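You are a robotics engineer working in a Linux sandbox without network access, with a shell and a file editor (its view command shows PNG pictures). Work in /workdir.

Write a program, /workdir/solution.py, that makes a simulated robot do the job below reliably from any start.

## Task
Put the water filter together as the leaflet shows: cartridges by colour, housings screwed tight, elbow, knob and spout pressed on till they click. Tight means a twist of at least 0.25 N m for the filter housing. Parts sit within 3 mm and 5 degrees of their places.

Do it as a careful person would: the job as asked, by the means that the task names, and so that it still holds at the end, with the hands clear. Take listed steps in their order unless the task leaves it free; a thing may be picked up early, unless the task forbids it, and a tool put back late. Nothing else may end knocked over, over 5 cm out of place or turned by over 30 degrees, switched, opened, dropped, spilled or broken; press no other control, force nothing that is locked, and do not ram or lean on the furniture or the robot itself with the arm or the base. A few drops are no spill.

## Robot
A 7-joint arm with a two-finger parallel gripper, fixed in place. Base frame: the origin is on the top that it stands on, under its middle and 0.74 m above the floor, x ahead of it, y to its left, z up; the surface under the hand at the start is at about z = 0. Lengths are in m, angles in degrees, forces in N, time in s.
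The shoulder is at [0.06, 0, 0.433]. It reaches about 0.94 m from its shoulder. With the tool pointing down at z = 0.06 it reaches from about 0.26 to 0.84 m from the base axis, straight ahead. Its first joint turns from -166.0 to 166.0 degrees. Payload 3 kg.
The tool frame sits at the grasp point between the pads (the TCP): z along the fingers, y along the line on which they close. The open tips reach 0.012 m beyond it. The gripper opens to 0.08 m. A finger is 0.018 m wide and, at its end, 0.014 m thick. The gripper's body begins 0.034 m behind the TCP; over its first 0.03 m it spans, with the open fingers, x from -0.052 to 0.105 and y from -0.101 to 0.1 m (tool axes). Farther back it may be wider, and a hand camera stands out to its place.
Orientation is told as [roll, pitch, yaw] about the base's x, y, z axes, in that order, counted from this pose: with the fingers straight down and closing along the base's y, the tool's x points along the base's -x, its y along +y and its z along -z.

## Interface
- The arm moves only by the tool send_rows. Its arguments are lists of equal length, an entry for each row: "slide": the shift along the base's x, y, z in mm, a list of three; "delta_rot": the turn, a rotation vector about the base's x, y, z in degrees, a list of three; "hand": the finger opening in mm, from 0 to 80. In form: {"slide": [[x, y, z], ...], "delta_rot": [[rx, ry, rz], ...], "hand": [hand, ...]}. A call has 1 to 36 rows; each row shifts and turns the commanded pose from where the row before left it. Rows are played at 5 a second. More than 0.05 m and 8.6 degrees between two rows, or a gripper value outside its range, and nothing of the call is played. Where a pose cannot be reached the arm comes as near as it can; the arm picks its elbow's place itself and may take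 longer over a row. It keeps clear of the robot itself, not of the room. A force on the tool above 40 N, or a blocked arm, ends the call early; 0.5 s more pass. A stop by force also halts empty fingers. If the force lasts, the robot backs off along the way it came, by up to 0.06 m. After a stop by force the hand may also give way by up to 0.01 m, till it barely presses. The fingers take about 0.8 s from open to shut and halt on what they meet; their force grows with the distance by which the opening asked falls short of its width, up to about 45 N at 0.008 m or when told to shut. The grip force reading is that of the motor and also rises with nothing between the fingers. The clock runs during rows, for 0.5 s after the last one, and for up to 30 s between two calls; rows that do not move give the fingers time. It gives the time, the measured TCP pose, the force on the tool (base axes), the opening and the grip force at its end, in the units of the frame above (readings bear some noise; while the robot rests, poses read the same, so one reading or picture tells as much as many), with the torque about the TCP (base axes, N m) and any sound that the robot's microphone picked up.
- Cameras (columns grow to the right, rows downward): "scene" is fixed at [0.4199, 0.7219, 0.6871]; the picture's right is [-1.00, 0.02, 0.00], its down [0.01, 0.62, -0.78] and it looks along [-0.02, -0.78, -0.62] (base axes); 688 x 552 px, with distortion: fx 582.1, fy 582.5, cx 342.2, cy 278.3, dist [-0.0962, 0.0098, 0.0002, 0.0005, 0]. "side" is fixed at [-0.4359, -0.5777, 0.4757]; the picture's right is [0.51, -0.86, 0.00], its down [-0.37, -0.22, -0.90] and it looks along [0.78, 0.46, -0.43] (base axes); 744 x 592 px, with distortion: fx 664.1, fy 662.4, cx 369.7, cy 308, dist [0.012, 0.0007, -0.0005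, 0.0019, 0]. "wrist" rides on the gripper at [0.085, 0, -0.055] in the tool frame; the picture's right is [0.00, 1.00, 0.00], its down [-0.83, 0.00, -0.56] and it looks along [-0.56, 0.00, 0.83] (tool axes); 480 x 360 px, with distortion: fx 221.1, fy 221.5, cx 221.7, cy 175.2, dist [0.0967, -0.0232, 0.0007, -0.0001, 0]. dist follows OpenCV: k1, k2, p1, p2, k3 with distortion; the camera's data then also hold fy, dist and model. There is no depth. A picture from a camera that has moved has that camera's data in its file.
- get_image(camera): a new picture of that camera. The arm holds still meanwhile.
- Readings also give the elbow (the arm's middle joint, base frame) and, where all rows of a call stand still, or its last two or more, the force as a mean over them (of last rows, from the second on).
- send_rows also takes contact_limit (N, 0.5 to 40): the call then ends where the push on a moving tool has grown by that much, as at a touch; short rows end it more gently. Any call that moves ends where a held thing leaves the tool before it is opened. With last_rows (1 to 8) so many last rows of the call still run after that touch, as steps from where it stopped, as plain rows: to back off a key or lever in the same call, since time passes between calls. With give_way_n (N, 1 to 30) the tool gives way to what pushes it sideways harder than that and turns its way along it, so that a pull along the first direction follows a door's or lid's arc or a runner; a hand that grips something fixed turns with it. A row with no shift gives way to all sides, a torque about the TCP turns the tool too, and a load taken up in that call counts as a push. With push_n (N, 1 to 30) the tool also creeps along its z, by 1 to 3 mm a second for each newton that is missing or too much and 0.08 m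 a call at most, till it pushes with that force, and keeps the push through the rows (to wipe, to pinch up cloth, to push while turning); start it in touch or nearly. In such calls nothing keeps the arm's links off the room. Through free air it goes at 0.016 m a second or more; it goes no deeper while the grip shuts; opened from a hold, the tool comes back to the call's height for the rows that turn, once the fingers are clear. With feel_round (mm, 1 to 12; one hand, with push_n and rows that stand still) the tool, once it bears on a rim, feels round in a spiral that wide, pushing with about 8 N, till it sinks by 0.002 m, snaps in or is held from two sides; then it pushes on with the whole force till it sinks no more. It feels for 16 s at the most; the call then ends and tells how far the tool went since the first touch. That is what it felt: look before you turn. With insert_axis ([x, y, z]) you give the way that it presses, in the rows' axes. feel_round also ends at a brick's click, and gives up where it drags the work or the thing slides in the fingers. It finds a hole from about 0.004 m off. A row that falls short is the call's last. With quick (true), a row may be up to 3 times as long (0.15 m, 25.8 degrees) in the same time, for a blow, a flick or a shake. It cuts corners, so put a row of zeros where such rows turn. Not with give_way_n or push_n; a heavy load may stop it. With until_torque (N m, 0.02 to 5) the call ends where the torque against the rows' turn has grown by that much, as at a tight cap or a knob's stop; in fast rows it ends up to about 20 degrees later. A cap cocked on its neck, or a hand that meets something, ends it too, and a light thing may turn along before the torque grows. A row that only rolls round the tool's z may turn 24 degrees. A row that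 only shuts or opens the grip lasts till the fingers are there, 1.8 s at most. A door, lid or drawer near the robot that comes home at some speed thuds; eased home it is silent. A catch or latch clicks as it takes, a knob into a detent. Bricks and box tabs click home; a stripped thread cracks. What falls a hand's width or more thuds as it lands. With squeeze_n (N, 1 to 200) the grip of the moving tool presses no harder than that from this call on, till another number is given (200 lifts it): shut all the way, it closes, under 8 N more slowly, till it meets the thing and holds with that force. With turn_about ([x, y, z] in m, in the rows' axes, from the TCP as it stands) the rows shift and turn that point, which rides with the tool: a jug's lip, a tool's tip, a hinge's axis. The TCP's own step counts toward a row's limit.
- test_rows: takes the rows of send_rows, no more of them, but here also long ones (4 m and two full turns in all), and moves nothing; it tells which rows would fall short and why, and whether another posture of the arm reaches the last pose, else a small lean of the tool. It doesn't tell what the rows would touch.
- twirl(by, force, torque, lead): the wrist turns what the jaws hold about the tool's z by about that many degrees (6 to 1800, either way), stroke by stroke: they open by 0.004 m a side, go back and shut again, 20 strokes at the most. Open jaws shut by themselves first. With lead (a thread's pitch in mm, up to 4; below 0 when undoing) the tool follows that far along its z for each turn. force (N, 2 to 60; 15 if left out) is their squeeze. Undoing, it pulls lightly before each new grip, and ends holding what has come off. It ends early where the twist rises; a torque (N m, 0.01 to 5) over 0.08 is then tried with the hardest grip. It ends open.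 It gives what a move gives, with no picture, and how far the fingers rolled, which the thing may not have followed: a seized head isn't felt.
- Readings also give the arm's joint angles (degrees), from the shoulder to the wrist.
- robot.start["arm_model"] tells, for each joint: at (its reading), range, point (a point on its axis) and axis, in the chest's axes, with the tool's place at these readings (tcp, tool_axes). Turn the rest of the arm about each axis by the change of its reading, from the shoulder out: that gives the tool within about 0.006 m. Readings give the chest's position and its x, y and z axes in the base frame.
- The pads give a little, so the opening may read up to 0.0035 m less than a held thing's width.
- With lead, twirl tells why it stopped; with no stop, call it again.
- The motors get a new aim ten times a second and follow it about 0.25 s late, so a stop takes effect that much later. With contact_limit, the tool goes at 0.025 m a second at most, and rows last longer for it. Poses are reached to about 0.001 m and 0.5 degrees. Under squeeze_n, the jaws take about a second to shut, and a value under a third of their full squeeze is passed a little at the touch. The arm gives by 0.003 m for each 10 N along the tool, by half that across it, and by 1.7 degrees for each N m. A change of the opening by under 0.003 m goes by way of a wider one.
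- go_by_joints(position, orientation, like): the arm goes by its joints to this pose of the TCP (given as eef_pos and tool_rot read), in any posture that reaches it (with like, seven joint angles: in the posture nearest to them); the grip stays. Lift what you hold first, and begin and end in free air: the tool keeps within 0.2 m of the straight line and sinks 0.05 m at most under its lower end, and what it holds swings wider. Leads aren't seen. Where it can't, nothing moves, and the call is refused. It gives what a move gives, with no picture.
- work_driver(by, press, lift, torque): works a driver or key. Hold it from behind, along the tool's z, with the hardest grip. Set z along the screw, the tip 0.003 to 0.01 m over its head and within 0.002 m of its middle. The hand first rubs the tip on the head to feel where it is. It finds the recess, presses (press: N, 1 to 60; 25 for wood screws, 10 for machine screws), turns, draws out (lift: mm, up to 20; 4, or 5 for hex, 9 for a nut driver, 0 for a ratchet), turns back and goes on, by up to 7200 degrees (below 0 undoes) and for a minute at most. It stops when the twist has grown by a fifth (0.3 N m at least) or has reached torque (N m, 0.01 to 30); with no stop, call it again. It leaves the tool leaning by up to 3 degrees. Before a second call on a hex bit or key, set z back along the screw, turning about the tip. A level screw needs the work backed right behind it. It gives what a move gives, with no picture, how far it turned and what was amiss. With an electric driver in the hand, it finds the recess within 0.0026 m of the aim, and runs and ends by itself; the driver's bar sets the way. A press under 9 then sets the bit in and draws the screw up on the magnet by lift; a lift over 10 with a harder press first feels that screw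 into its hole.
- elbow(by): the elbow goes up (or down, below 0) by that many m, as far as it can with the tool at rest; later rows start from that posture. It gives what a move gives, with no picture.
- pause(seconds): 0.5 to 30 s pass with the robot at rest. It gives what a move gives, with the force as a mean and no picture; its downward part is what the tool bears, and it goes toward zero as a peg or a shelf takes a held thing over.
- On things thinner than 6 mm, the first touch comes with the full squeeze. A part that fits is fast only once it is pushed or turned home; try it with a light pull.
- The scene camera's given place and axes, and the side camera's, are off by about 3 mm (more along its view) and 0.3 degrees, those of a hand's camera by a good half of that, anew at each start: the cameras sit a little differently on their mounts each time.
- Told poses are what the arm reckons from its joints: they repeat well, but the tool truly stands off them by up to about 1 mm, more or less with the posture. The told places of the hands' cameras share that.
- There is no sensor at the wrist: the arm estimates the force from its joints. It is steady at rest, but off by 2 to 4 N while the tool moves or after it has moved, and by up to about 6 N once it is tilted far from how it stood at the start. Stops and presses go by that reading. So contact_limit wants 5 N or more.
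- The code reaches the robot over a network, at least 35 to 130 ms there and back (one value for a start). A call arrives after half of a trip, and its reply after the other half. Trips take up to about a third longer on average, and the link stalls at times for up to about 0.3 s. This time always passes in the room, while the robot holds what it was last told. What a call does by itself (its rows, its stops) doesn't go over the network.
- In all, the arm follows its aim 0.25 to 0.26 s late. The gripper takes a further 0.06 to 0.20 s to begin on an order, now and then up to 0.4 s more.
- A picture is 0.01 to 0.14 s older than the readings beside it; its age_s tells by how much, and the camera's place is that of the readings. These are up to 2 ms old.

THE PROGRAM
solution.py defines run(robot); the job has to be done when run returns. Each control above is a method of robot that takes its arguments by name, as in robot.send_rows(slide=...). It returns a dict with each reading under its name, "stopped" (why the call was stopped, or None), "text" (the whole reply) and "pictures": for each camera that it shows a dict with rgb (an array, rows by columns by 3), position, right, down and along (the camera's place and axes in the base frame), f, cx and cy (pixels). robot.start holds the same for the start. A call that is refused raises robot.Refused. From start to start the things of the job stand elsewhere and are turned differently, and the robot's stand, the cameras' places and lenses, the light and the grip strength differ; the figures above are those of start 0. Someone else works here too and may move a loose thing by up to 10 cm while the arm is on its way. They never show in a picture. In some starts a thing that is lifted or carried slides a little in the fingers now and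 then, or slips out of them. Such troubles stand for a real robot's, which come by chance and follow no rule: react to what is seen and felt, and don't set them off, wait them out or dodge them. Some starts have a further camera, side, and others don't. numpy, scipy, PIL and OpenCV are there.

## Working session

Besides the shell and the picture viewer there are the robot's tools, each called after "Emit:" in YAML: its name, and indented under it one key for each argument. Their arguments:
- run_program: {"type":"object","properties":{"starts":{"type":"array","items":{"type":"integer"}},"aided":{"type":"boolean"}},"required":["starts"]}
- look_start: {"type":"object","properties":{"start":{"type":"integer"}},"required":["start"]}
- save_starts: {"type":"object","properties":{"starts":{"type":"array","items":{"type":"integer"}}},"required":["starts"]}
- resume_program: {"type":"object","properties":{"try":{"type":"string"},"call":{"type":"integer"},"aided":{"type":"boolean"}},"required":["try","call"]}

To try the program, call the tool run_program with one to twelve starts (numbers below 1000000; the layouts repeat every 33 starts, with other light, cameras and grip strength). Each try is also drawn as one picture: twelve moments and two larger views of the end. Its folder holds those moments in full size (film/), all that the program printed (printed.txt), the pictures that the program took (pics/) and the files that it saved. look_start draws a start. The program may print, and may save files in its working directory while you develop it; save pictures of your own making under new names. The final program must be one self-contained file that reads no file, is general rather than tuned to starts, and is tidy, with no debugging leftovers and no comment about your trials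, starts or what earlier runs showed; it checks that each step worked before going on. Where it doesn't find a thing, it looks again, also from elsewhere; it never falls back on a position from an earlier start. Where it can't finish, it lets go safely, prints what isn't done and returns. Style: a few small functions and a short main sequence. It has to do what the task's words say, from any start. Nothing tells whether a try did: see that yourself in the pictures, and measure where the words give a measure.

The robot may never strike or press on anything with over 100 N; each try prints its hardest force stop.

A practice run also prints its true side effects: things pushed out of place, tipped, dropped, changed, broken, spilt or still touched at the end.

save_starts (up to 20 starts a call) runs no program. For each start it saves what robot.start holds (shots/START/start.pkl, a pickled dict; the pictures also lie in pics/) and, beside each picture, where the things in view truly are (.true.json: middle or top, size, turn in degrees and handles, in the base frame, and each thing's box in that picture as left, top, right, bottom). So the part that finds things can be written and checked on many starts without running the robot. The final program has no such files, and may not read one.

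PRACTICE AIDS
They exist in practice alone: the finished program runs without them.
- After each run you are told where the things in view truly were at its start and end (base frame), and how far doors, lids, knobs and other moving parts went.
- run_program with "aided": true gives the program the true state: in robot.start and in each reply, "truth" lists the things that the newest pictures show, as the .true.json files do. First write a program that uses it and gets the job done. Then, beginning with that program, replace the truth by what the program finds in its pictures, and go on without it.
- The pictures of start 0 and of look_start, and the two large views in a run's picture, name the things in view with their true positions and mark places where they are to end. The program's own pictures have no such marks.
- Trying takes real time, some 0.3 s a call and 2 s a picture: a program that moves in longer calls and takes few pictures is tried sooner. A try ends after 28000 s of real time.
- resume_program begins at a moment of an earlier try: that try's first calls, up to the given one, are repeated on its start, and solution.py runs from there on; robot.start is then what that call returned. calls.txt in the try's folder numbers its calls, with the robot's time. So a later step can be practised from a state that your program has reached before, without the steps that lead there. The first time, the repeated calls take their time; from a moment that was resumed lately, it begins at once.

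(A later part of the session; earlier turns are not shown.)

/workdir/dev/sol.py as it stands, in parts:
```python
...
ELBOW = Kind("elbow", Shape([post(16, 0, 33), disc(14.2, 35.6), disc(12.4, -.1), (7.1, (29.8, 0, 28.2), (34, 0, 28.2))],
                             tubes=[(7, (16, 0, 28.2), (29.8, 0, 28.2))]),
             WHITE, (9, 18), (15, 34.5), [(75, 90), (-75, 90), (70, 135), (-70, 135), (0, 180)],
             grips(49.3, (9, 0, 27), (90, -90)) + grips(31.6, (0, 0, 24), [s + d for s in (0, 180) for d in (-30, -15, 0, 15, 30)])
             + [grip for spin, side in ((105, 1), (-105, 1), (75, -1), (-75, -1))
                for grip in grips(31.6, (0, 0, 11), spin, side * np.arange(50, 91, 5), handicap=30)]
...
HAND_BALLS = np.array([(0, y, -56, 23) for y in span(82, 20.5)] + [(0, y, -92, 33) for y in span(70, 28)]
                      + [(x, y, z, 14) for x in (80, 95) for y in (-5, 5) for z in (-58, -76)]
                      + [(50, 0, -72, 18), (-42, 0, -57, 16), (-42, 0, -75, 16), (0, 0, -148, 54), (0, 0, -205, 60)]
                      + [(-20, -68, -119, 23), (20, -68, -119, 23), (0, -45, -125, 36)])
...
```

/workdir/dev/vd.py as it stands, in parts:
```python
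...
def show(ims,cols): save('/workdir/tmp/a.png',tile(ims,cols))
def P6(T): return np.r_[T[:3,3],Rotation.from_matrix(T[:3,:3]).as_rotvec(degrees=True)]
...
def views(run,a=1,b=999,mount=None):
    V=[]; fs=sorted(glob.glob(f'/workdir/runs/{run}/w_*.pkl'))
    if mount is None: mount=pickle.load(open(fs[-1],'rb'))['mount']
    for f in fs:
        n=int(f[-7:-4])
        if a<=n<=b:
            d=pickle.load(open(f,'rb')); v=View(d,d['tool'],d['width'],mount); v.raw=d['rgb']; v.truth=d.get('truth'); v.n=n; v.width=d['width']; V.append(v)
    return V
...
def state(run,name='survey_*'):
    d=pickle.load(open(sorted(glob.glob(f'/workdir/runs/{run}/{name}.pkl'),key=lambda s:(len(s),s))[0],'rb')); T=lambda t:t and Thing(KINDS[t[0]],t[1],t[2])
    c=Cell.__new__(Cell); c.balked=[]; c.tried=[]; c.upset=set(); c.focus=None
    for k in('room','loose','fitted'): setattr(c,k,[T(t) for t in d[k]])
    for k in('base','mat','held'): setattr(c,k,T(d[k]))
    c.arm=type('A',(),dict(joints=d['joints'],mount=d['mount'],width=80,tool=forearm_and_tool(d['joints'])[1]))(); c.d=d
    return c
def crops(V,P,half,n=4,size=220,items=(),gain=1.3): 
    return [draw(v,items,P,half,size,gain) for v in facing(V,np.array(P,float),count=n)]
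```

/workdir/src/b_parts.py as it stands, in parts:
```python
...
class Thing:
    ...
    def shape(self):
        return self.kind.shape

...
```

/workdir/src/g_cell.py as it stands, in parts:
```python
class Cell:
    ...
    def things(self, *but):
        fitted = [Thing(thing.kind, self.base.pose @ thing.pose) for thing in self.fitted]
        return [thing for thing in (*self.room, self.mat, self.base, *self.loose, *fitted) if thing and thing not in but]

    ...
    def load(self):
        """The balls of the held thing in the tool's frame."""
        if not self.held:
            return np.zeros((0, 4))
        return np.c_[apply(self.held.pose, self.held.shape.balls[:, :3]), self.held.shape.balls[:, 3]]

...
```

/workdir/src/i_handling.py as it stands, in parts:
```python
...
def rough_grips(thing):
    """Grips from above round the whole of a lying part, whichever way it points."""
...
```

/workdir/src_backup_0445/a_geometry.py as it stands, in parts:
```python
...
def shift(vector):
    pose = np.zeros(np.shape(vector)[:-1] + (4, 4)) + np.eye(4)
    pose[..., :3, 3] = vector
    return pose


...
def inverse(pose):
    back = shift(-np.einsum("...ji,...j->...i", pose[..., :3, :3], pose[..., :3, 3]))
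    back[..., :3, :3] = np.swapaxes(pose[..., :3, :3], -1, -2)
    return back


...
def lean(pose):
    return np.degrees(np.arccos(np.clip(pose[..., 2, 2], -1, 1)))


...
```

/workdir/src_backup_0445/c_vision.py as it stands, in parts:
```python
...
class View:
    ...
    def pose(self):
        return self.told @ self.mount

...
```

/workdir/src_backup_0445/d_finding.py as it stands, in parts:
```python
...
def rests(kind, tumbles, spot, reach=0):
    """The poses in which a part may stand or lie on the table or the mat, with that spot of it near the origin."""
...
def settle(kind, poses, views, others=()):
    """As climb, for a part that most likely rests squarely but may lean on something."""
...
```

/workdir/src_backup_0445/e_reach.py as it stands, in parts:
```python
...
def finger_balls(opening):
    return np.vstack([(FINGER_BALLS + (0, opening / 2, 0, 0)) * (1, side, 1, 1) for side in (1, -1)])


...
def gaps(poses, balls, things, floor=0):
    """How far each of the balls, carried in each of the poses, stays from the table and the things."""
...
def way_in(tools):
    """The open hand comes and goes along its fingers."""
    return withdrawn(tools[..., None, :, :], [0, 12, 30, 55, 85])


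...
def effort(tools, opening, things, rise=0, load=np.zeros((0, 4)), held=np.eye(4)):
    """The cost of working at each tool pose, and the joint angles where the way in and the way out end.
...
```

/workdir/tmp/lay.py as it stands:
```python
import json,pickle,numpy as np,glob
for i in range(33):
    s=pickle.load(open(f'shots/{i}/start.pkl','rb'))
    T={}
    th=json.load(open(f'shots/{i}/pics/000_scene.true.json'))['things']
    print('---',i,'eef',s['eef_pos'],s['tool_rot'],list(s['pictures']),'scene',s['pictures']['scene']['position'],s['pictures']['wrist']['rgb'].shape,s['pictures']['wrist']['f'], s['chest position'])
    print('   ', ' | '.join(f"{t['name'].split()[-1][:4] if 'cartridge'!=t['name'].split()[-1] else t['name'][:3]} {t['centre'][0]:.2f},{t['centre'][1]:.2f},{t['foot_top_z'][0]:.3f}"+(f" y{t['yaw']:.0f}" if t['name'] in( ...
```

```bash
cd /workdir; grep -av "cell=S" runs/028_start119/log.txt | awk '/>> fit  screen/{f=1} f' | grep -av "refit_base\|   base\|refit_held\| view " | cut -c1-200 | head -150
```

```text
 338.3 >> fit  screen -150.0 12.0 37.5 lean 0.0 yaw 0.0 ->  (2s)
 338.3    TRUE lter base 326 245 32 cartridge 422 380 48 cartridge 426 279 48 et screen 411 121 52
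 338.3 >> choose  elbow -150.0 12.0 45.0 lean 0.0 yaw 90.0  -> <elbow 219.6 -273.1 8.1 lean 0.0 yaw -86.3 L0.73> (0s)
 342.2 #219 go_b dq 20 | p 433.4 -163.6 240.0 r -1 -6 81 F -1 -0 -1 w 80.1
 344.7 #220 go_b dq 4 | p 250.4 -391.7 329.0 r -1 -5 82 F -1 1 -1 w 80.1
 346.3 #221 go_b dq 1 | p 213.4 -330.0 142.6 r -0 -4 80 F 1 0 -2 w 80.1
 348.9 #223 go_b dq 2 | p 180.1 -289.9 143.0 r -0 -4 -0 F 1 -0 -1 w 80.1
 348.9 >> scrutinise  <elbow 219.6 -273.1 8.1 lean 0.0 yaw -86.3 L0.73> -> <elbow 219.6 -272.9 8.1 lean 0.0 yaw -85.8 L0.75>  (4s)
 348.9 >> plan_grip  <elbow 219.6 -272.9 8.1 lean 0.0 yaw -85.8 L0.73>  -> -0.9 0.5 26.8 lean 20.0 yaw -30.0 31.60 -2.6 27.9 -28.8 170.7 23.2 -17.9 65.0 (5s)
 356.8 #225 send 0.0 0.0 0.0 n1 | p 180.1 -289.8 142.6 r -0 -4 0 F 0 0 -2 w 42.9
 360.9 #226 go_b dq 4 | p 201.3 -258.3 115.4 r -8 -1 -59 F -0 0 -1 w 42.9
 363.7 #227 go_b dq 1 | p 232.9 -245.5 115.4 r 0 -20 -116 F 1 2 -0 w 42.9
 365.3 #230 send -9.2 -18.8 -56.9 n4 | p 223.5 -264.2 58.1 r -0 -20 -116 F 1 2 0 w 42.9
 367.4 #232 send -3.5 -7.8 -23.1 n7 | p 219.5 -272.2 34.8 r -0 -20 -116 F -1 2 1 w 42.9
 368.8 #233 send 0.0 0.0 0.0 n1 | p 219.6 -272.2 35.0 r 0 -20 -116 F -0 2 2 w 31.2
 369.6 #234 send 0.0 0.0 12.0 n1 | p 219.8 -271.8 47.4 r -0 -20 -116 F 0 2 -0 w 31.2
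 371.4 #235 send 10.1 21.1 65.4 n6 | p 230.1 -251.5 112.7 r -0 -20 -116 F -1 1 -1 w 31.2
 371.4 >> pick  <elbow 219.6 -272.9 8.2 lean 0.0 yaw -85.7 L0.73> -0.9 0.5 26.8 lean 20.0 yaw -30.0 31.60 -2.6 27.9 -28.8 170.7 23.2 -17.9 65.0  ->  (1s)
 375.9 #236 go_b dq 1 | p 332.3 -207.7 234.2 r 2 22 -135 F 1 3 -2 w 0.0 stopped: the held thing left the tool; 
 375.9 TROUBLE the arm was stopped: the held thing left the tool; the commanded pose is now the measured one
 376.7 #237 send 0.0 0.0 0.0 n1 | p 332.3 -207.7 234.2 r 2 22 -135 F 1 2 -3 w 0.0
 377.4 #238 send 0.0 0.0 0.0 n1 | p 332.3 -207.7 234.1 r 2 22 -135 F 2 2 -3 w 0.0
 377.4 >> back_off  ->  (0s)
 380.0 #239 go_b dq 0 | p 343.0 -217.2 306.8 r 12 8 -64 F -0 1 -2 w 0.0
 381.8 #240 go_b dq 1 | p 287.6 -265.2 386.4 r -6 13 -6 F -0 1 -1 w 0.0
 383.4 #241 go_b dq 4 | p 283.3 -217.5 204.7 r -0 9 0 F 1 2 -0 w 0.0
 384.8 #242 send 0.0 0.0 0.0 n1 | p 283.3 -217.5 204.7 r -0 9 0 F 1 0 -0 w 79.8
 387.0 #244 go_b dq 0 | p 313.7 -278.1 322.5 r -4 11 -4 F 0 1 -1 w 79.8
 390.3 #245 go_b dq 4 | p 317.9 -312.1 187.7 r -0 -4 80 F -1 0 -0 w 79.8
 392.8 #247 go_b dq 0 | p 376.3 -348.1 317.2 r -3 -7 83 F 0 0 -1 w 79.8
 394.6 #248 go_b dq 0 | p 424.9 -250.1 187.5 r 0 -4 160 F 1 1 -2 w 79.8
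 404.6 #250 go_b dq 2 | p 320.9 -353.8 315.3 r 0 -4 62 F 0 2 -1 w 79.8
 406.2 #251 go_b dq 1 | p 276.1 -290.8 136.4 r 0 -4 60 F 0 2 -0 w 79.8
 408.4 #253 go_b dq 0 | p 327.1 -363.1 240.6 r -0 -4 61 F -0 0 -1 w 79.8
 410.6 #254 go_b dq 1 | p 275.8 -336.4 177.5 r -3 4 19 F 0 1 -1 w 79.8
 412.8 #255 go_b dq 3 | p 258.2 -242.6 136.8 r 0 -4 -20 F -0 1 -2 w 79.8
 412.8 >> scrutinise  <elbow 305.2 -233.8 24.0 lean 90.0 yaw -67.9 L0.59> -> <elbow 305.6 -233.8 24.0 lean 90.0 yaw -67.8 L0.69>  (5s)
 412.8 >> find_parts   334.8 -218.0 0.0 200  True ->  (11s)
 412.8       <spout 359.6 -262.9 14.6 lean 1.8 yaw -266.6 L0.51>
 412.8       <seal 335.5 -136.7 16.0 lean 0.0 yaw 2.1 L0.71>
 412.8       <seal 245.5 -143.1 16.0 lean 0.0 yaw 0.9 L0.68>
 412.8       <seal 156.1 -149.2 16.0 lean 0.0 yaw -1.2 L0.65>
 412.8       <orange cartridge 131.7 368.9 0.1 lean 0.0 yaw 8.0 L0.77>
 412.8       <black cartridge 425.4 279.5 0.1 lean 0.0 yaw -9.5 L0.85>
 412.8       <white cartridge 422.3 379.7 0.1 lean 0.0 yaw -4.2 L0.63>
 412.8       <housing 298.3 483.2 0.0 lean 0.0 yaw -5.0 L0.59>
 412.8       <housing 181.8 467.0 0.0 lean 0.0 yaw 6.2 L0.59>
 412.8       <housing 499.3 436.1 0.0 lean 0.0 yaw -5.1 L0.53>
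 412.8       <stopper 455.9 79.3 0.7 lean 0.7 yaw -248.3 L0.63>
 412.8       <stopper 461.2 -126.5 -0.3 lean 0.0 yaw -6.4 L0.66>
 412.8       <stopper 289.5 -374.0 -0.4 lean 1.4 yaw -147.7 L0.64>
 412.8       <knob 229.7 -201.4 8.1 lean 0.0 yaw -1.8 L0.63>
 412.8       <elbow 305.6 -233.8 24.0 lean 90.0 yaw -67.8 L0.69>
 412.8 >> find_again  <elbow 345.4 -196.1 0.0 lean 42.1 yaw -112.5 L0.00> ->  (14s)
 412.8 >> choose  elbow -150.0 12.0 45.0 lean 0.0 yaw 90.0  -> <elbow 305.6 -233.8 24.0 lean 90.0 yaw -67.8 L0.69> (0s)
 416.9 #257 go_b dq 3 | p 259.0 -242.5 136.5 r 0 -4 -20 F 1 2 -0 w 79.8
 419.9 #259 go_b dq 0 | p 264.8 -280.2 135.6 r -1 -1 20 F 1 2 -0 w 79.8
 422.1 #260 go_b dq 2 | p 276.5 -291.6 136.2 r 0 -4 60 F 1 2 -1 w 79.8
 422.1 >> scrutinise  <elbow 305.6 -233.8 24.0 lean 90.0 yaw -67.8 L0.69> -> <elbow 305.4 -233.9 24.0 lean 90.0 yaw -68.1 L0.69>  (4s)
 422.1 >> plan_grip  <elbow 305.4 -233.9 24.0 lean 90.0 yaw -68.1 L0.69>  ->  (0s)
 422.1 >> free_spot  <elbow 305.4 -233.9 24.0 lean 90.0 yaw -68.1 L0.69>  -> 480.0 -240.0 0.0 lean 0.0 yaw 0.0 (0s)
 422.1 >> plan_grip  <elbow 305.4 -233.9 24.0 lean 90.0 yaw -68.1 L0.69>  ->  (0s)
 422.1 >> plan_grip  <elbow 305.4 -233.9 24.0 lean 90.0 yaw -68.1 L0.69>  ->  (0s)
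 422.1 >> plan_grip  <elbow 305.4 -233.9 24.0 lean 90.0 yaw -68.1 L0.69>  ->  (0s)
 422.1 >> plan_grip  <elbow 305.4 -233.9 24.0 lean 90.0 yaw -68.1 L0.69>  ->  (0s)
 422.1 >> plan_grip  <elbow 305.4 -233.9 24.0 lean 90.0 yaw -68.1 L0.69>  ->  (0s)
 422.1 >> plan_grip  <elbow 305.4 -233.9 24.0 lean 90.0 yaw -68.1 L0.69>  ->  (0s)
 422.1 >> plan_grip  <elbow 305.4 -233.9 24.0 lean 90.0 yaw -68.1 L0.69>   ->  (1s)
 422.1 TROUBLE there is no way to grip the elbow
 429.5 #262 send 0.0 0.0 0.0 n1 | p 276.7 -291.6 136.1 r 0 -4 60 F 0 2 -3 w 79.8
 430.2 #263 send 0.0 0.0 0.0 n1 | p 276.7 -291.6 136.1 r 0 -4 60 F 0 2 -3 w 79.8
 430.2 >> back_off  ->  (0s)
 432.1 #264 go_b dq 4 | p 248.7 -339.4 187.6 r 0 -4 60 F 0 0 -1 w 79.8
 434.9 #266 go_b dq 1 | p 402.9 -345.4 158.8 r -0 -18 140 F -0 2 1 w 79.8
 438.0 #268 go_b dq 0 | p 427.2 -209.0 159.1 r -0 -18 -160 F 1 1 1 w 79.8
 448.9 #270 go_b dq 6 | p 379.9 -422.2 336.3 r -1 -6 62 F -1 2 -1 w 79.8
 450.6 #271 go_b dq 2 | p 276.7 -291.2 135.6 r -0 -4 60 F -1 -0 -1 w 79.8
 452.7 #273 go_b dq 0 | p 334.1 -361.2 240.9 r -1 -5 61 F -1 0 -1 w 79.8
 455.0 #274 go_b dq 3 | p 278.6 -336.1 176.6 r -3 4 19 F 1 1 -0 w 79.8
 457.2 #275 go_b dq 2 | p 259.0 -242.4 136.7 r -0 -4 -20 F -1 3 -1 w 79.8
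 457.2 >> scrutinise  <elbow 305.4 -233.9 24.0 lean 90.0 yaw -68.1 L0.45> -> <elbow 305.4 -233.6 24.0 lean 90.0 yaw -67.9 L0.69>  (4s)
 457.2 >> find_parts   296.8 -256.6 0.0 200  True ->  (11s)
 457.2       <spout 359.6 -262.9 14.6 lean 1.8 yaw -266.6 L0.51>
 457.2       <seal 335.5 -136.7 16.0 lean 0.0 yaw 2.1 L0.71>
 457.2       <seal 245.5 -143.1 16.0 lean 0.0 yaw 0.9 L0.68>
 457.2       <seal 156.1 -149.2 16.0 lean 0.0 yaw -1.2 L0.65>
 457.2       <orange cartridge 131.7 368.9 0.1 lean 0.0 yaw 8.0 L0.77>
 457.2       <black cartridge 425.4 279.5 0.1 lean 0.0 yaw -9.5 L0.85>
 457.2       <white cartridge 422.3 379.7 0.1 lean 0.0 yaw -4.2 L0.63>
 457.2       <housing 298.3 483.2 0.0 lean 0.0 yaw -5.0 L0.59>
 457.2       <housing 181.8 467.0 0.0 lean 0.0 yaw 6.2 L0.59>
 457.2       <housing 499.3 436.1 0.0 lean 0.0 yaw -5.1 L0.53>
 457.2       <stopper 455.9 79.3 0.7 lean 0.7 yaw -248.3 L0.63>
 457.2       <stopper 461.2 -126.5 -0.3 lean 0.0 yaw -6.4 L0.66>
 457.2       <stopper 289.5 -374.0 -0.4 lean 1.4 yaw -147.7 L0.64>
 457.2       <knob 229.7 -201.4 8.1 lean 0.0 yaw -1.8 L0.63>
 457.2       <elbow 305.4 -233.6 24.0 lean 90.0 yaw -67.9 L0.69>
 457.2 >> find_again  <elbow 305.4 -233.9 24.0 lean 90.0 yaw -68.1 L0.69> ->  (13s)
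 457.2 >> choose  elbow -150.0 12.0 45.0 lean 0.0 yaw 90.0  -> <elbow 305.4 -233.6 24.0 lean 90.0 yaw -67.9 L0.69> (0s)
 460.9 #277 go_b dq 2 | p 258.9 -242.5 136.5 r -0 -4 -20 F 0 4 -2 w 79.8
 464.0 #279 go_b dq 3 | p 272.0 -345.8 208.6 r -4 6 19 F -1 1 -0 w 79.8
 466.2 #280 go_b dq 5 | p 321.9 -353.4 315.7 r 0 -4 62 F -1 0 -2 w 79.8
 467.8 #281 go_b dq 1 | p 277.3 -290.9 136.1 r 0 -4 60 F -2 2 -2 w 79.8
 467.8 >> scrutinise  <elbow 305.4 -233.6 24.0 lean 90.0 yaw -67.9 L0.69> -> <elbow 305.6 -233.8 24.0 lean 90.0 yaw -67.9 L0.69>  (4s)
 467.8 >> plan_grip  <elbow 305.6 -233.8 24.0 lean 90.0 yaw -67.9 L0.69>  ->  (0s)
 467.8 >> free_spot  <elbow 305.6 -233.8 24.0 lean 90.0 yaw -67.9 L0.69>  -> 480.0 -240.0 0.0 lean 0.0 yaw 0.0 (0s)
 467.8 >> plan_grip  <elbow 305.6 -233.8 24.0 lean 90.0 yaw -67.9 L0.69>  ->  (0s)
 467.8 >> plan_grip  <elbow 305.6 -233.8 24.0 lean 90.0 yaw -67.9 L0.69>  ->  (0s)
 467.8 >> plan_grip  <elbow 305.6 -233.8 24.0 lean 90.0 yaw -67.9 L0.69>  ->  (0s)
 467.8 >> plan_grip  <elbow 305.6 -233.8 24.0 lean 90.0 yaw -67.9 L0.69>  ->  (0s)
 467.8 >> plan_grip  <elbow 305.6 -233.8 24.0 lean 90.0 yaw -67.9 L0.69>  ->  (0s)
 467.8 >> plan_grip  <elbow 305.6 -233.8 24.0 lean 90.0 yaw -67.9 L0.69>  ->  (0s)
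 467.8 >> plan_grip  <elbow 305.6 -233.8 24.0 lean 90.0 yaw -67.9 L0.69>   ->  (1s)
 467.8 TROUBLE there is no way to grip the elbow
 474.5 #283 send 0.0 0.0 0.0 n1 | p 277.4 -291.2 136.3 r 0 -4 60 F -1 3 -2 w 79.8
 475.3 #284 send 0.0 0.0 0.0 n1 | p 277.4 -291.2 136.3 r 0 -4 60 F -0 3 -2 w 79.8
 475.3 >> back_off  ->  (0s)
 477.2 #285 go_b dq 5 | p 248.7 -339.6 187.7 r 0 -4 60 F -1 1 -0 w 79.8
 480.3 #287 go_b dq 1 | p 403.9 -345.2 158.6 r 0 -18 140 F 1 2 -2 w 79.8
 482.6 #289 go_b dq 0 | p 428.0 -208.3 158.6 r 0 -18 -160 F -0 0 -0 w 79.8
 492.1 #291 go_b dq 7 | p 379.0 -422.6 337.0 r -1 -6 62 F -1 2 -1 w 79.8
 493.8 #292 go_b dq 2 | p 276.1 -291.5 135.7 r -0 -4 60 F -1 0 -2 w 79.8
 495.9 #294 go_b dq 1 | p 333.9 -360.7 240.6 r -1 -5 62 F -1 0 -1 w 79.8
 498.2 #295 go_b dq 3 | p 277.6 -336.5 176.6 r -3 4 19 F -1 2 -1 w 79.8
 500.4 #296 go_b dq 7 | p 258.5 -242.8 136.4 r 0 -4 -20 F -0 1 -1 w 79.8
 500.4 >> scrutinise  <elbow 304.5 -233.8 24.0 lean 90.0 yaw -66.2 L0.48> -> <elbow 305.5 -233.8 24.0 lean 90.0 yaw -67.7 L0.69>  (4s)
 500.4 >> find_parts   297.1 -256.4 0.0 200  True ->  (10s)
 500.4       <spout 359.6 -262.9 14.6 lean 1.8 yaw -266.6 L0.51>
 500.4       <seal 335.5 -136.7 16.0 lean 0.0 yaw 2.1 L0.71>
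 500.4       <seal 245.5 -143.1 16.0 lean 0.0 yaw 0.9 L0.68>
 500.4       <seal 156.1 -149.2 16.0 lean 0.0 yaw -1.2 L0.65>
 500.4       <orange cartridge 131.7 368.9 0.1 lean 0.0 yaw 8.0 L0.77>
 500.4       <black cartridge 425.4 279.5 0.1 lean 0.0 yaw -9.5 L0.85>
 500.4       <white cartridge 422.3 379.7 0.1 lean 0.0 yaw -4.2 L0.63>
 500.4       <housing 298.3 483.2 0.0 lean 0.0 yaw -5.0 L0.59>
 500.4       <housing 181.8 467.0 0.0 lean 0.0 yaw 6.2 L0.59>
 500.4       <housing 499.3 436.1 0.0 lean 0.0 yaw -5.1 L0.53>
 500.4       <stopper 455.9 79.3 0.7 lean 0.7 yaw -248.3 L0.63>
 500.4       <stopper 461.2 -126.5 -0.3 lean 0.0 yaw -6.4 L0.66>
 500.4       <stopper 289.5 -374.0 -0.4 lean 1.4 yaw -147.7 L0.64>
 500.4       <knob 229.7 -201.4 8.1 lean 0.0 yaw -1.8 L0.63>
 500.4       <elbow 305.5 -233.8 24.0 lean 90.0 yaw -67.7 L0.69>
 500.4 >> find_again  <elbow 305.6 -233.8 24.0 lean 90.0 yaw -67.9 L0.69> ->  (13s)
 505.9 #298 go_b dq 4 | p 26.2 -390.2 216.6 r -9 14 -74 F 2 0 -1 w 79.8
 507.8 #299 go_b dq 5 | p -130.0 -328.5 370.2 r -0 30 -120 F -2 0 -3 w 79.8
 510.3 #301 go_b dq 3 | p 47.1 -379.4 369.9 r -0 30 -92 F 0 -1 0 w 79.8
 513.4 #303 go_b dq 8 | p 225.9 -341.6 370.2 r -0 30 -64 F 0 1 0 w 79.8
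 515.9 #305 go_b dq 1 | p 366.7 -223.4 369.8 r -0 30 -36 F 0 1 -1 w 79.8
 518.2 #307 go_b dq 1 | p 435.2 -52.8 370.0 r 0 30 -8 F 0 0 0 w 79.8
 521.3 #309 go_b dq 0 | p 417.5 129.0 369.5 r 0 30 20 F -0 1 -1 w 79.8
```

```bash
cd /workdir/dev; grep -a "TROUBLE\|>> \(pick\|set_\|repos\|back_off\|fit\|survey\)" ../runs/028_start119/log.txt | grep -av cell=S | awk '$1>370' | cut -c1-200; cat > q50.py <<'E'
from vd import *
V=views('028_start119',60,75)
P=np.array([305.,-234,24])
show(crops(V,P,110,n=6,size=330),3)
print([t for t in V[-1].truth if 'elbow' in t['name']])
E
OMP_NUM_THREADS=1 timeout 100 python3 q50.py; OMP_NUM_THREADS=1 timeout 100 python3 p1.py 028_start147
```

```text
 371.4 >> pick  <elbow 219.6 -272.9 8.2 lean 0.0 yaw -85.7 L0.73> -0.9 0.5 26.8 lean 20.0 yaw -30.0 31.60 -2.6 27.9 -28.8 170.7 23.2 -17.9 65.0  ->  (1s)
 375.9 TROUBLE the arm was stopped: the held thing left the tool; the commanded pose is now the measured one
 377.4 >> back_off  ->  (0s)
 422.1 TROUBLE there is no way to grip the elbow
 430.2 >> back_off  ->  (0s)
 467.8 TROUBLE there is no way to grip the elbow
 475.3 >> back_off  ->  (0s)
 624.8 >> survey  ->  (50s)
 652.8 TROUBLE the grip missed the elbow
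 657.5 >> back_off  ->  (0s)
 710.2 TROUBLE the grip missed the elbow
 715.0 >> back_off  ->  (0s)
1174.5 >> survey  ->  (126s)
1174.5 TROUBLE no elbow was found
1177.7 >> back_off  ->  (0s)
1388.1 >> survey  ->  (73s)
1399.1 TROUBLE there is no way to grip the elbow
1399.1 TROUBLE too many attempts have failed
[{'name': 'inlet elbow', 'centre': [0.304, -0.255, 0.022], 'size': [0.032, 0.05, 0.036], 'yaw': -158.0, 'tilt': 90, 'foot_top_z': [0.0, 0.044]}]
028_start147 [-45. -45. -38.] lift 40 3s | base pitch 10 | r350 | sea@45 (31s)
```

View /workdir/tmp/a.png

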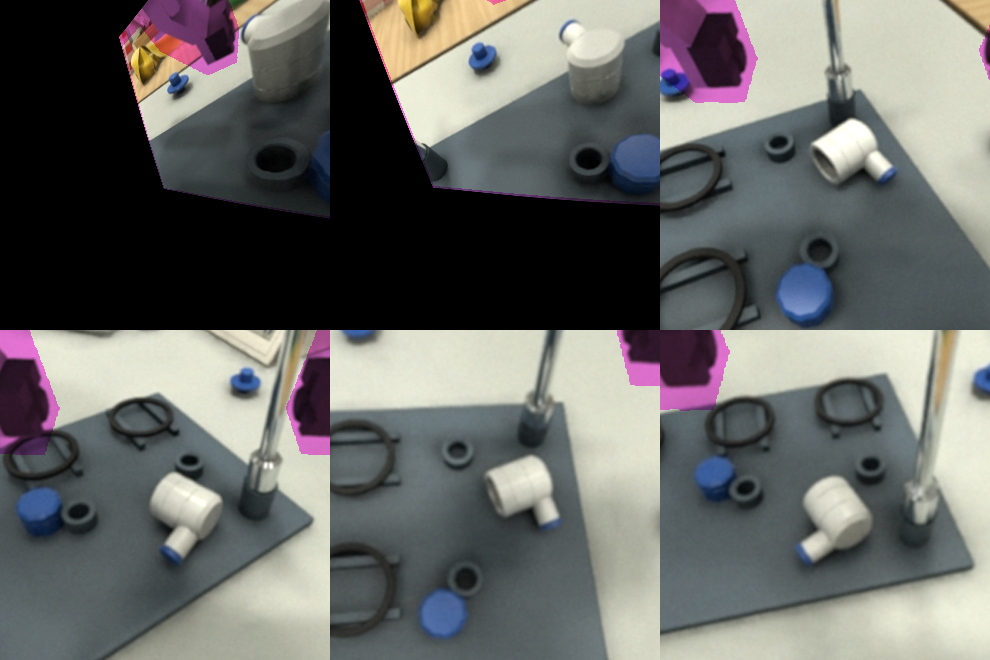

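```bash
cd /workdir/dev; grep -av cell=S ../runs/028_start119/log.txt | awk '($1>624 && $1<660)|| ($1>695 && $1<716)' | grep -av "      <" | cut -c1-200; python3 - <<'E'
import pickle,glob
last=None
for f in sorted(glob.glob('/workdir/runs/028_start119/w_*.pkl'))[60:]:
    d=pickle.load(open(f,'rb'))
    e=[(t['centre'],t.get('tilt'),t['yaw']) for t in d['truth'] or () if 'elbow' in t['name']]
    if e and e!=last: print(f[-7:-4],e); last=e
E
```

```text
 624.8 #361 go_b dq 1 | p 308.3 -323.4 123.2 r 0 -18 100 F 1 2 -2 w 79.8
 624.8 #362 view 116
 624.8 >> scrutinise  <elbow 305.0 -234.0 24.0 lean 90.0 yaw -67.8 L0.65> -> <elbow 305.1 -233.6 24.0 lean 90.0 yaw -67.7 L0.67>  (5s)
 624.8 >> find_parts     True ->  (33s)
 624.8 >> survey  ->  (50s)
 624.8 >> choose  elbow -150.0 12.0 45.0 lean 0.0 yaw 90.0  -> <elbow 305.1 -233.6 24.0 lean 90.0 yaw -67.7 L0.67> (0s)
 630.1 #363 go_b dq 2 | p 276.5 -291.2 136.0 r 0 -4 60 F -1 2 -1 w 79.8
 630.1 #364 view 117
 632.2 #365 go_b dq 0 | p 326.8 -364.8 240.2 r 0 -4 61 F 1 1 -1 w 79.8
 634.5 #366 go_b dq 1 | p 276.6 -336.7 176.6 r -3 4 19 F 2 1 -1 w 79.8
 636.6 #367 go_b dq 3 | p 258.1 -242.0 136.6 r 0 -4 -20 F -1 0 -0 w 79.8
 636.6 #368 view 118
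 636.6 >> scrutinise  <elbow 305.1 -233.6 24.0 lean 90.0 yaw -67.7 L0.67> -> <elbow 305.5 -233.7 24.0 lean 90.0 yaw -68.1 L0.69>  (4s)
 636.6 >> plan_grip  <elbow 305.5 -233.7 24.0 lean 90.0 yaw -68.1 L0.67>  ->  (0s)
 636.6 >> free_spot  <elbow 305.5 -233.7 24.0 lean 90.0 yaw -68.1 L0.67>  -> 480.0 -200.0 0.0 lean 0.0 yaw 0.0 (0s)
 636.6 >> plan_grip  <elbow 305.5 -233.7 24.0 lean 90.0 yaw -68.1 L0.67>  ->  (0s)
 636.6 >> plan_grip  <elbow 305.5 -233.7 24.0 lean 90.0 yaw -68.1 L0.67>  ->  (0s)
 636.6 >> plan_grip  <elbow 305.5 -233.7 24.0 lean 90.0 yaw -68.1 L0.67>  ->  (0s)
 636.6 >> plan_grip  <elbow 305.5 -233.7 24.0 lean 90.0 yaw -68.1 L0.67>  ->  (0s)
 636.6 >> plan_grip  <elbow 305.5 -233.7 24.0 lean 90.0 yaw -68.1 L0.67>  ->  (0s)
 636.6 >> plan_grip  <elbow 305.5 -233.7 24.0 lean 90.0 yaw -68.1 L0.67>  ->  (0s)
 636.6 >> plan_grip  <elbow 305.5 -233.7 24.0 lean 90.0 yaw -68.1 L0.67>   -> 0.5 -1.9 17.4 lean 82.7 yaw 75.0 45.02 -97.8 32.8 34.4 167.0 -2.1 -22.4 -67.0 (1s)
 643.4 #369 send 0.0 0.0 0.0 n1 | p 258.7 -242.0 135.9 r 0 -4 -20 F -1 1 -2 w 55.6
 646.5 #370 go_b dq 3 | p 281.5 -250.0 105.7 r 0 -20 -0 F -1 1 -3 w 55.6
 646.5 #372 view 119
 648.0 #373 send 21.0 -0.1 -56.3 n4 | p 302.9 -250.7 49.5 r -0 -20 1 F 1 0 -1 w 55.6
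 648.0 #374 view 120
 650.0 #375 send 8.1 0.6 -23.6 n7 | p 311.5 -249.6 25.3 r 0 -20 0 F 0 2 -2 w 55.6
 651.7 #376 send 0.0 0.0 0.0 n1 | p 311.4 -249.7 25.5 r 0 -20 0 F 0 2 -1 w 35.9
 652.8 #377 send 0.0 0.0 0.0 n1 | p 311.4 -249.6 25.5 r 0 -20 0 F 0 2 -1 w 55.9
 652.8 TROUBLE the grip missed the elbow
 653.6 #378 send 0.0 0.0 0.0 n1 | p 311.4 -249.6 25.5 r 0 -20 0 F 1 2 -0 w 55.9
 657.5 #379 send -28.7 -0.3 78.9 n17 | p 282.8 -248.8 103.8 r 0 -20 0 F -0 -1 -3 w 55.9
 657.5 >> back_off  ->  (0s)
 697.8 #398 send 0.0 0.0 0.0 n1 | p 359.1 -350.3 161.3 r 0 -18 120 F 0 2 0 w 46.8
 700.9 #399 go_b dq 1 | p 323.7 -363.7 173.0 r 3 -8 62 F -0 2 0 w 46.8
 702.9 #400 go_b dq 2 | p 282.9 -374.1 195.9 r -2 -7 5 F 0 2 -1 w 46.8
 704.5 #401 go_b dq 0 | p 287.1 -248.9 105.0 r 0 -20 -0 F 1 2 -2 w 46.8
 704.5 #403 view 128
 705.8 #404 send 19.8 -0.4 -55.5 n3 | p 306.0 -249.6 50.2 r -0 -20 0 F 0 1 -2 w 46.8
 705.8 #405 view 129
 707.8 #406 send 9.5 0.3 -24.1 n7 | p 316.2 -249.2 26.4 r 0 -20 -0 F 1 1 -3 w 46.8
 709.3 #407 send 0.0 0.0 0.0 n1 | p 316.1 -249.3 26.8 r 0 -20 -0 F 1 1 -3 w 28.6
 710.2 #408 send 0.0 0.0 0.0 n1 | p 316.1 -249.3 26.7 r 0 -20 -0 F 0 -0 -3 w 47.3
 710.2 TROUBLE the grip missed the elbow
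 711.0 #409 send 0.0 0.0 0.0 n1 | p 316.1 -249.3 26.7 r 0 -20 -0 F 0 -0 -3 w 47.3
 715.0 #410 send -28.6 -0.5 79.0 n17 | p 287.2 -249.3 104.6 r 0 -20 -0 F 0 1 -2 w 47.3
 715.0 >> back_off  ->  (0s)
061 [([0.221, -0.283, 0.026], 0, -176.0)]
071 [([0.304, -0.255, 0.022], 90, -158.0)]
121 [([0.308, -0.25, 0.022], 90, 178.0)]
130 [([0.222, -0.325, 0.185], 89, 78.0)]
131 [([0.394, -0.366, 0.154], 89, -44.0)]
132 [([0.449, -0.227, 0.154], 89, 15.0)]
133 [([0.3, 0.043, 0.146], 89, -66.0)]
134 [([0.43, 0.143, 0.277], 89, -139.0)]
135 [([0.25, -0.277, 0.134], 89, 80.0)]
136 [([0.337, -0.372, 0.157], 90, -62.0)]
137 [([0.379, 0.185, 0.213], 90, 17.0)]
138 [([0.33, 0.028, 0.186], 89, -62.0)]
140 [([0.378, 0.185, 0.212], 90, 36.0)]
141 [([0.485, -0.149, 0.147], 90, 161.0)]
142 [([0.45, -0.084, 0.147], 90, 0.0)]
143 [([0.457, -0.127, 0.139], 90, -19.0)]
144 [([0.504, -0.17, 0.139], 90, -140.0)]
145 [([-0.1, -0.335, 0.371], 91, -120.0)]
146 [([0.075, -0.372, 0.371], 91, -92.0)]
147 [([0.249, -0.32, 0.372], 91, -64.0)]
148 [([0.377, -0.194, 0.372], 90, -35.0)]
149 [([0.431, -0.024, 0.372], 90, -8.0)]
150 [([0.399, 0.154, 0.371], 90, 20.0)]
151 [([0.286, 0.295, 0.372], 90, 49.0)]
152 [([0.122, 0.367, 0.372], 91, 76.0)]
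153 [([-0.057, 0.352, 0.372], 91, 104.0)]
154 [([0.031, 0.371, 0.367], 90, 94.0)]
155 [([0.209, 0.341, 0.368], 90, 63.0)]
156 [([0.352, 0.231, 0.367], 90, 28.0)]
157 [([0.426, 0.068, 0.367], 90, 4.0)]
158 [([0.415, -0.112, 0.367], 90, -22.0)]
159 [([0.32, -0.266, 0.367], 90, -44.0)]
160 [([0.165, -0.357, 0.367], 90, -81.0)]
161 [([-0.015, -0.365, 0.367], 90, -108.0)]
162 [([0.334, -0.194, 0.22], 90, 1.0)]
163 [([0.392, -0.219, 0.22], 90, -118.0)]
164 [([0.252, -0.22, 0.141], 90, -120.0)]
165 [([0.167, -0.252, 0.116], 90, -119.0)]
166 [([0.237, -0.299, 0.117], 90, -120.0)]
167 [([0.338, -0.371, 0.156], 90, -60.0)]
168 [([0.285, -0.454, 0.133], 90, -78.0)]
169 [([0.248, -0.39, 0.132], 90, -163.0)]
170 [([-0.164, -0.263, 0.184], 90, -141.0)]
171 [([0.139, -0.316, 0.184], 90, -101.0)]
172 [([0.373, -0.089, 0.183], 90, -40.0)]
173 [([0.137, 0.357, 0.153], 90, 120.0)]
174 [([-0.012, 0.356, 0.153], 90, 80.0)]
175 [([-0.157, -0.554, 0.184], 90, 23.0)]
176 [([0.124, -0.633, 0.203], 90, -140.0)]
177 [([0.44, -0.524, 0.203], 90, -119.0)]
178 [([0.562, -0.236, 0.184], 90, 142.0)]
179 [([0.324, 0.592, 0.203], 90, 0.0)]
180 [([0.005, 0.612, 0.203], 90, 60.0)]
181 [([-0.293, 0.577, 0.211], 90, 40.0)]
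182 [([0.245, -0.259, 0.133], 90, -140.0)]
183 [([0.338, -0.371, 0.157], 90, -59.0)]
184 [([0.208, 0.827, 0.124], 90, -100.0)]
185 [([0.135, 0.838, 0.163], 91, -139.0)]
186 [([0.451, 0.746, 0.117], 91, -139.0)]
187 [([0.485, 0.704, 0.117], 90, -101.0)]
188 [([-0.007, -0.39, 0.153], 90, -81.0)]
189 [([0.378, -0.257, 0.255], 90, -21.0)]
190 [([0.396, -0.051, 0.153], 90, -40.0)]
191 [([0.17, 0.34, 0.184], 90, 81.0)]
192 [([-0.02, 0.289, 0.153], 90, 60.0)]
193 [([-0.054, -0.588, 0.203], 90, -120.0)]
194 [([0.223, -0.56, 0.202], 90, -58.0)]
195 [([0.431, -0.398, 0.184], 90, 163.0)]
196 [([0.58, -0.178, 0.183], 90, -162.0)]
197 [([0.455, 0.443, 0.202], 90, 40.0)]
198 [([0.163, 0.61, 0.202], 90, 40.0)]
199 [([-0.125, 0.563, 0.203], 90, 99.0)]
200 [([-0.254, 0.432, 0.153], 90, 0.0)]
201 [([0.252, -0.277, 0.133], 90, -119.0)]
202 [([0.264, -0.206, 0.133], 90, 161.0)]
203 [([0.209, 0.827, 0.124], 90, -100.0)]
204 [([0.135, 0.838, 0.162], 90, -140.0)]
205 [([0.409, 0.047, 0.139], 90, 81.0)]
206 [([0.428, 0.098, 0.14], 90, -20.0)]
207 [([-0.057, 0.353, 0.372], 90, 105.0)]
208 [([0.122, 0.367, 0.372], 90, 76.0)]
209 [([0.287, 0.294, 0.372], 90, 48.0)]
210 [([0.399, 0.153, 0.372], 90, 20.0)]
211 [([0.431, -0.024, 0.372], 90, -8.0)]
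212 [([0.376, -0.196, 0.372], 90, -36.0)]
213 [([0.248, -0.321, 0.371], 90, -64.0)]
214 [([0.076, -0.371, 0.371], 90, -92.0)]
215 [([-0.101, -0.335, 0.372], 90, -120.0)]
216 [([-0.015, -0.365, 0.367], 90, -104.0)]
217 [([0.164, -0.357, 0.367], 90, -83.0)]
218 [([0.319, -0.267, 0.367], 90, -51.0)]
219 [([0.414, -0.114, 0.367], 90, -21.0)]
220 [([0.425, 0.066, 0.367], 90, 5.0)]
221 [([0.351, 0.23, 0.367], 90, 34.0)]
222 [([0.209, 0.341, 0.367], 90, 59.0)]
223 [([0.033, 0.371, 0.367], 90, 88.0)]
224 [([0.379, -0.197, 0.22], 90, -80.0)]
225 [([0.321, -0.217, 0.22], 90, 41.0)]
226 [([0.168, -0.252, 0.115], 90, -121.0)]
227 [([0.251, -0.219, 0.141], 90, -120.0)]
228 [([0.314, -0.383, 0.148], 90, -99.0)]
229 [([0.234, -0.374, 0.14], 90, 179.0)]
230 [([0.431, 0.043, 0.157], 90, -83.0)]
231 [([0.472, 0.07, 0.165], 90, -180.0)]
232 [([-0.141, -0.294, 0.184], 90, -119.0)]
233 [([0.177, -0.324, 0.184], 90, -79.0)]
234 [([0.373, -0.088, 0.184], 90, -39.0)]
235 [([0.136, 0.357, 0.153], 90, 120.0)]
236 [([-0.013, 0.355, 0.153], 90, 80.0)]
237 [([-0.331, -0.558, 0.202], 90, 19.0)]
238 [([0.008, -0.69, 0.204], 90, 58.0)]
239 [([0.308, -0.641, 0.183], 90, -120.0)]
240 [([0.526, -0.372, 0.184], 90, -137.0)]
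241 [([0.448, 0.475, 0.183], 90, -41.0)]
242 [([0.122, 0.562, 0.184], 90, -38.0)]
243 [([-0.159, 0.574, 0.183], 90, 23.0)]
244 [([0.453, 0.724, 0.163], 90, -120.0)]
245 [([0.536, 0.762, 0.139], 90, -120.0)]
246 [([0.456, 0.728, 0.156], 90, -119.0)]
247 [([0.352, 0.782, 0.208], 90, -159.0)]
```

```bash
cd /workdir/dev; cat lay.py | head -40; cat > q51.py <<'E'
from vd import *
import time
c=state('028_start119','fit_13')
el=[t for t in c.loose if t.kind is ELBOW][0]
V=views('028_start119',70,76)
others=c.things(el)
el.pose=max((settle(ELBOW,shift((304,-255,0))@rests(ELBOW,[t],18*Z,8),V,others) for t in ELBOW.tumbles),key=lambda t:t.likeness).pose
print(P6(el.pose),lean(el.pose))
for name,G in (('reg',ELBOW.grips),('rough',rough_grips(el))):
    rows=[]
    for poses,w,h in G:
        T=el.pose@poses
        fl=gaps(T,np.vstack([finger_balls(w+11),HAND_BALLS]),[]).min(-1)
        if fl[0]<.3: continue
        come=way_in(T)
        f=[(gaps(come,finger_balls(w+11),[o]).min(),o.kind.name) for o in others]; hd=[(gaps(come,HAND_BALLS,[o],-100).min(),o.kind.name) for o in others]
        rows.append((min(min(f)[0],min(hd)[0]),'w%.0f tilt %.0f'%(w,180-lean(T[0])),min(f),min(hd),effort(T,w+11,others,12,ELBOW.shape.balls,inverse(poses))[0]))
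    print(name,len(rows))
    for r in sorted(rows,key=lambda r:-r[0])[:10]: print(r)
E
OMP_NUM_THREADS=1 timeout 200 python3 q51.py 2>&1 | sed 's/np.float64//g; s/\([0-9]\.[0-9]\)[0-9]*/\1/g'
```

```text
from vd import *
def pose_of(t,zoff=None):
    return shift(np.array(t['centre'])*1000*(1,1,0))@turn(Z,t['yaw'])
def layout(i):
    T=truth(i); g=lambda n:[t for t in T if n in t['name']]
    seals=np.array([t['centre'] for t in g('seal')])*1000; sp=g('spout')
    yaw=g('seal')[0]['yaw']
    if len(seals)<3: return None
    mid=seals.mean(0)*(1,1,0)
    mats=[shift(mid)@turn(Z,yaw+a) for a in (0,180,90,-90)]
    P=np.array((sp or g('screen'))[0]['centre'])*1000
    mat=min(mats,key=lambda m:length((place_of(m,(91,105,0))-P)[:2])+10*np.abs(apply(inverse(m),seals)[:,0]).max())
    return mat,T
if __name__=='__main__':
    D={}
    for i in range(33):
        r=layout(i)
        if not r: print(i,'no'); continue
        mat,T=r
        for t in T: D.setdefault(t['name'].split()[-1],[]).append(np.r_[apply(inverse(mat),[np.array(t['centre'])*1000])[0,:2],(t['yaw']-heading(mat[:3,0])+180)%360-180])
        D.setdefault('robot',[]).append(np.r_[place_of(inverse(mat))[:2],-heading(mat[:3,0])])
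    for k,v in D.items(): print(k,len(v),np.min(v,0).round(),np.max(v,0).round())
    for run in ['017_start1']+['018_start%d'%s for s in (0,3,9,14,20,26)]:
        c=state(run); print(run,[P6(inverse(c.mat.pose)@t.pose)[[0,1,5]].round() for t in c.room[2:]+[c.base]])
def cell_of(i):
    mat,T=layout(i); c=Cell.__new__(Cell); c.balked=[]; c.fitted=[]; c.held=c.focus=None; c.loose=[]
    c.mat=Thing(MAT,mat); c.arm=type('A',(),dict(width=80))()
    for t in T:
        n=t['name']; p=np.array(t['centre'])*1000; foot=t['foot_top_z'][0]*1000
        if 'base' in n: c.base=Thing(BASE,pose_of(t)); continue
        kind=[k for k in PARTS if k.name.split()[0] in n and ('seal' in n)==(k is SEAL) and ('stopper' in n)==(k is STOPPER)][0]
        if kind is SPOUT: pose=mat@shift(SPOUT_HOLDER)@turn(Z,180)
        elif t['tilt']>60:
            R=rests(kind,kind.tumbles[:1],kind.shape.middle); R=R[(np.abs(place_of(R,kind.shape.middle)[:,:2])<.1).all(1)&(R[:,2,3]<R[:,2,3].min()+1)]
            pose=shift(p*(1,1,0))@turn(Z,t['yaw'])@R[0]; pose=raised(pose,8*(MAT.shape.distance(apply(inverse(mat),[p*(1,1,0)+4*Z]))[0]<0))
        else:
            pose=shift(p*(1,1,0)+Z*(16 if kind is SEAL else 8*(foot>4)))@turn(Z,t['yaw']+90)@shift(-9*X*(kind is ELBOW))
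        c.loose.append(Thing(kind,pose))
    pts=np.vstack([apply(inverse(mat),apply(c.base.pose,grid((-175,0,175),(-58,58),[0])))]+[apply(inverse(mat),[t.middle])+(0,25,0) for t in c.loose])
    y=max(190,pts[np.abs(pts[:,0]+230)<230,1].max()+15)
[ 305.3 -233.8   23.9   -7.0  111.4 -105.8] 90.0
reg 39
((-2.3), 'w49 tilt 21', ((-2.3), 'mat'), ((-2.0), 'spout'), array([210.0]))
((-2.3), 'w49 tilt 21', ((-2.3), 'mat'), ((-2.0), 'spout'), array([210.0]))
((-4.3), 'w49 tilt 25', ((-2.8), 'mat'), ((-4.3), 'spout'), array([208.5]))
((-4.3), 'w49 tilt 25', ((-2.8), 'mat'), ((-4.3), 'spout'), array([208.5]))
((-5.4), 'w49 tilt 18', ((-2.9), 'mat'), ((-5.4), 'spout'), array([213.6]))
((-5.4), 'w49 tilt 18', ((-2.9), 'mat'), ((-5.4), 'spout'), array([213.6]))
((-6.6), 'w49 tilt 38', ((-3.8), 'mat'), ((-6.6), 'robot'), array([215.9]))
((-6.9), 'w49 tilt 29', ((-3.3), 'mat'), ((-6.9), 'spout'), array([213.6]))
((-6.9), 'w49 tilt 29', ((-3.3), 'mat'), ((-6.9), 'spout'), array([213.6]))
((-7.1), 'w49 tilt 33', ((-3.7), 'mat'), ((-7.1), 'spout'), array([216.6]))
rough 120
((3.1), 'w39 tilt 40', ((3.1), 'mat'), ((7.6), 'spout'), array([4.8]))
((3.1), 'w45 tilt 20', ((3.1), 'mat'), ((9.3), 'spout'), array([5.6]))
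((3.1), 'w38 tilt 20', ((3.1), 'mat'), ((11.9), 'spout'), array([3.6]))
((3.1), 'w39 tilt 20', ((3.1), 'mat'), ((15.7), 'spout'), array([3.2]))
((2.5), 'w45 tilt 20', ((2.5), 'mat'), ((18.5), 'spout'), array([3.7]))
((1.3), 'w45 tilt 40', ((1.3), 'mat'), ((16.0), 'spout'), array([5.5]))
((-0.1), 'w52 tilt 40', ((3.1), 'mat'), ((-0.1), 'robot'), array([101.6]))
((-0.1), 'w38 tilt 40', ((3.1), 'mat'), ((-0.1), 'spout'), array([101.9]))
((-2.2), 'w60 tilt 40', ((-2.2), 'mat'), ((2.4), 'spout'), array([110.6]))
((-2.6), 'w60 tilt 20', ((-2.6), 'mat'), ((5.8), 'knob'), array([108.3]))
```

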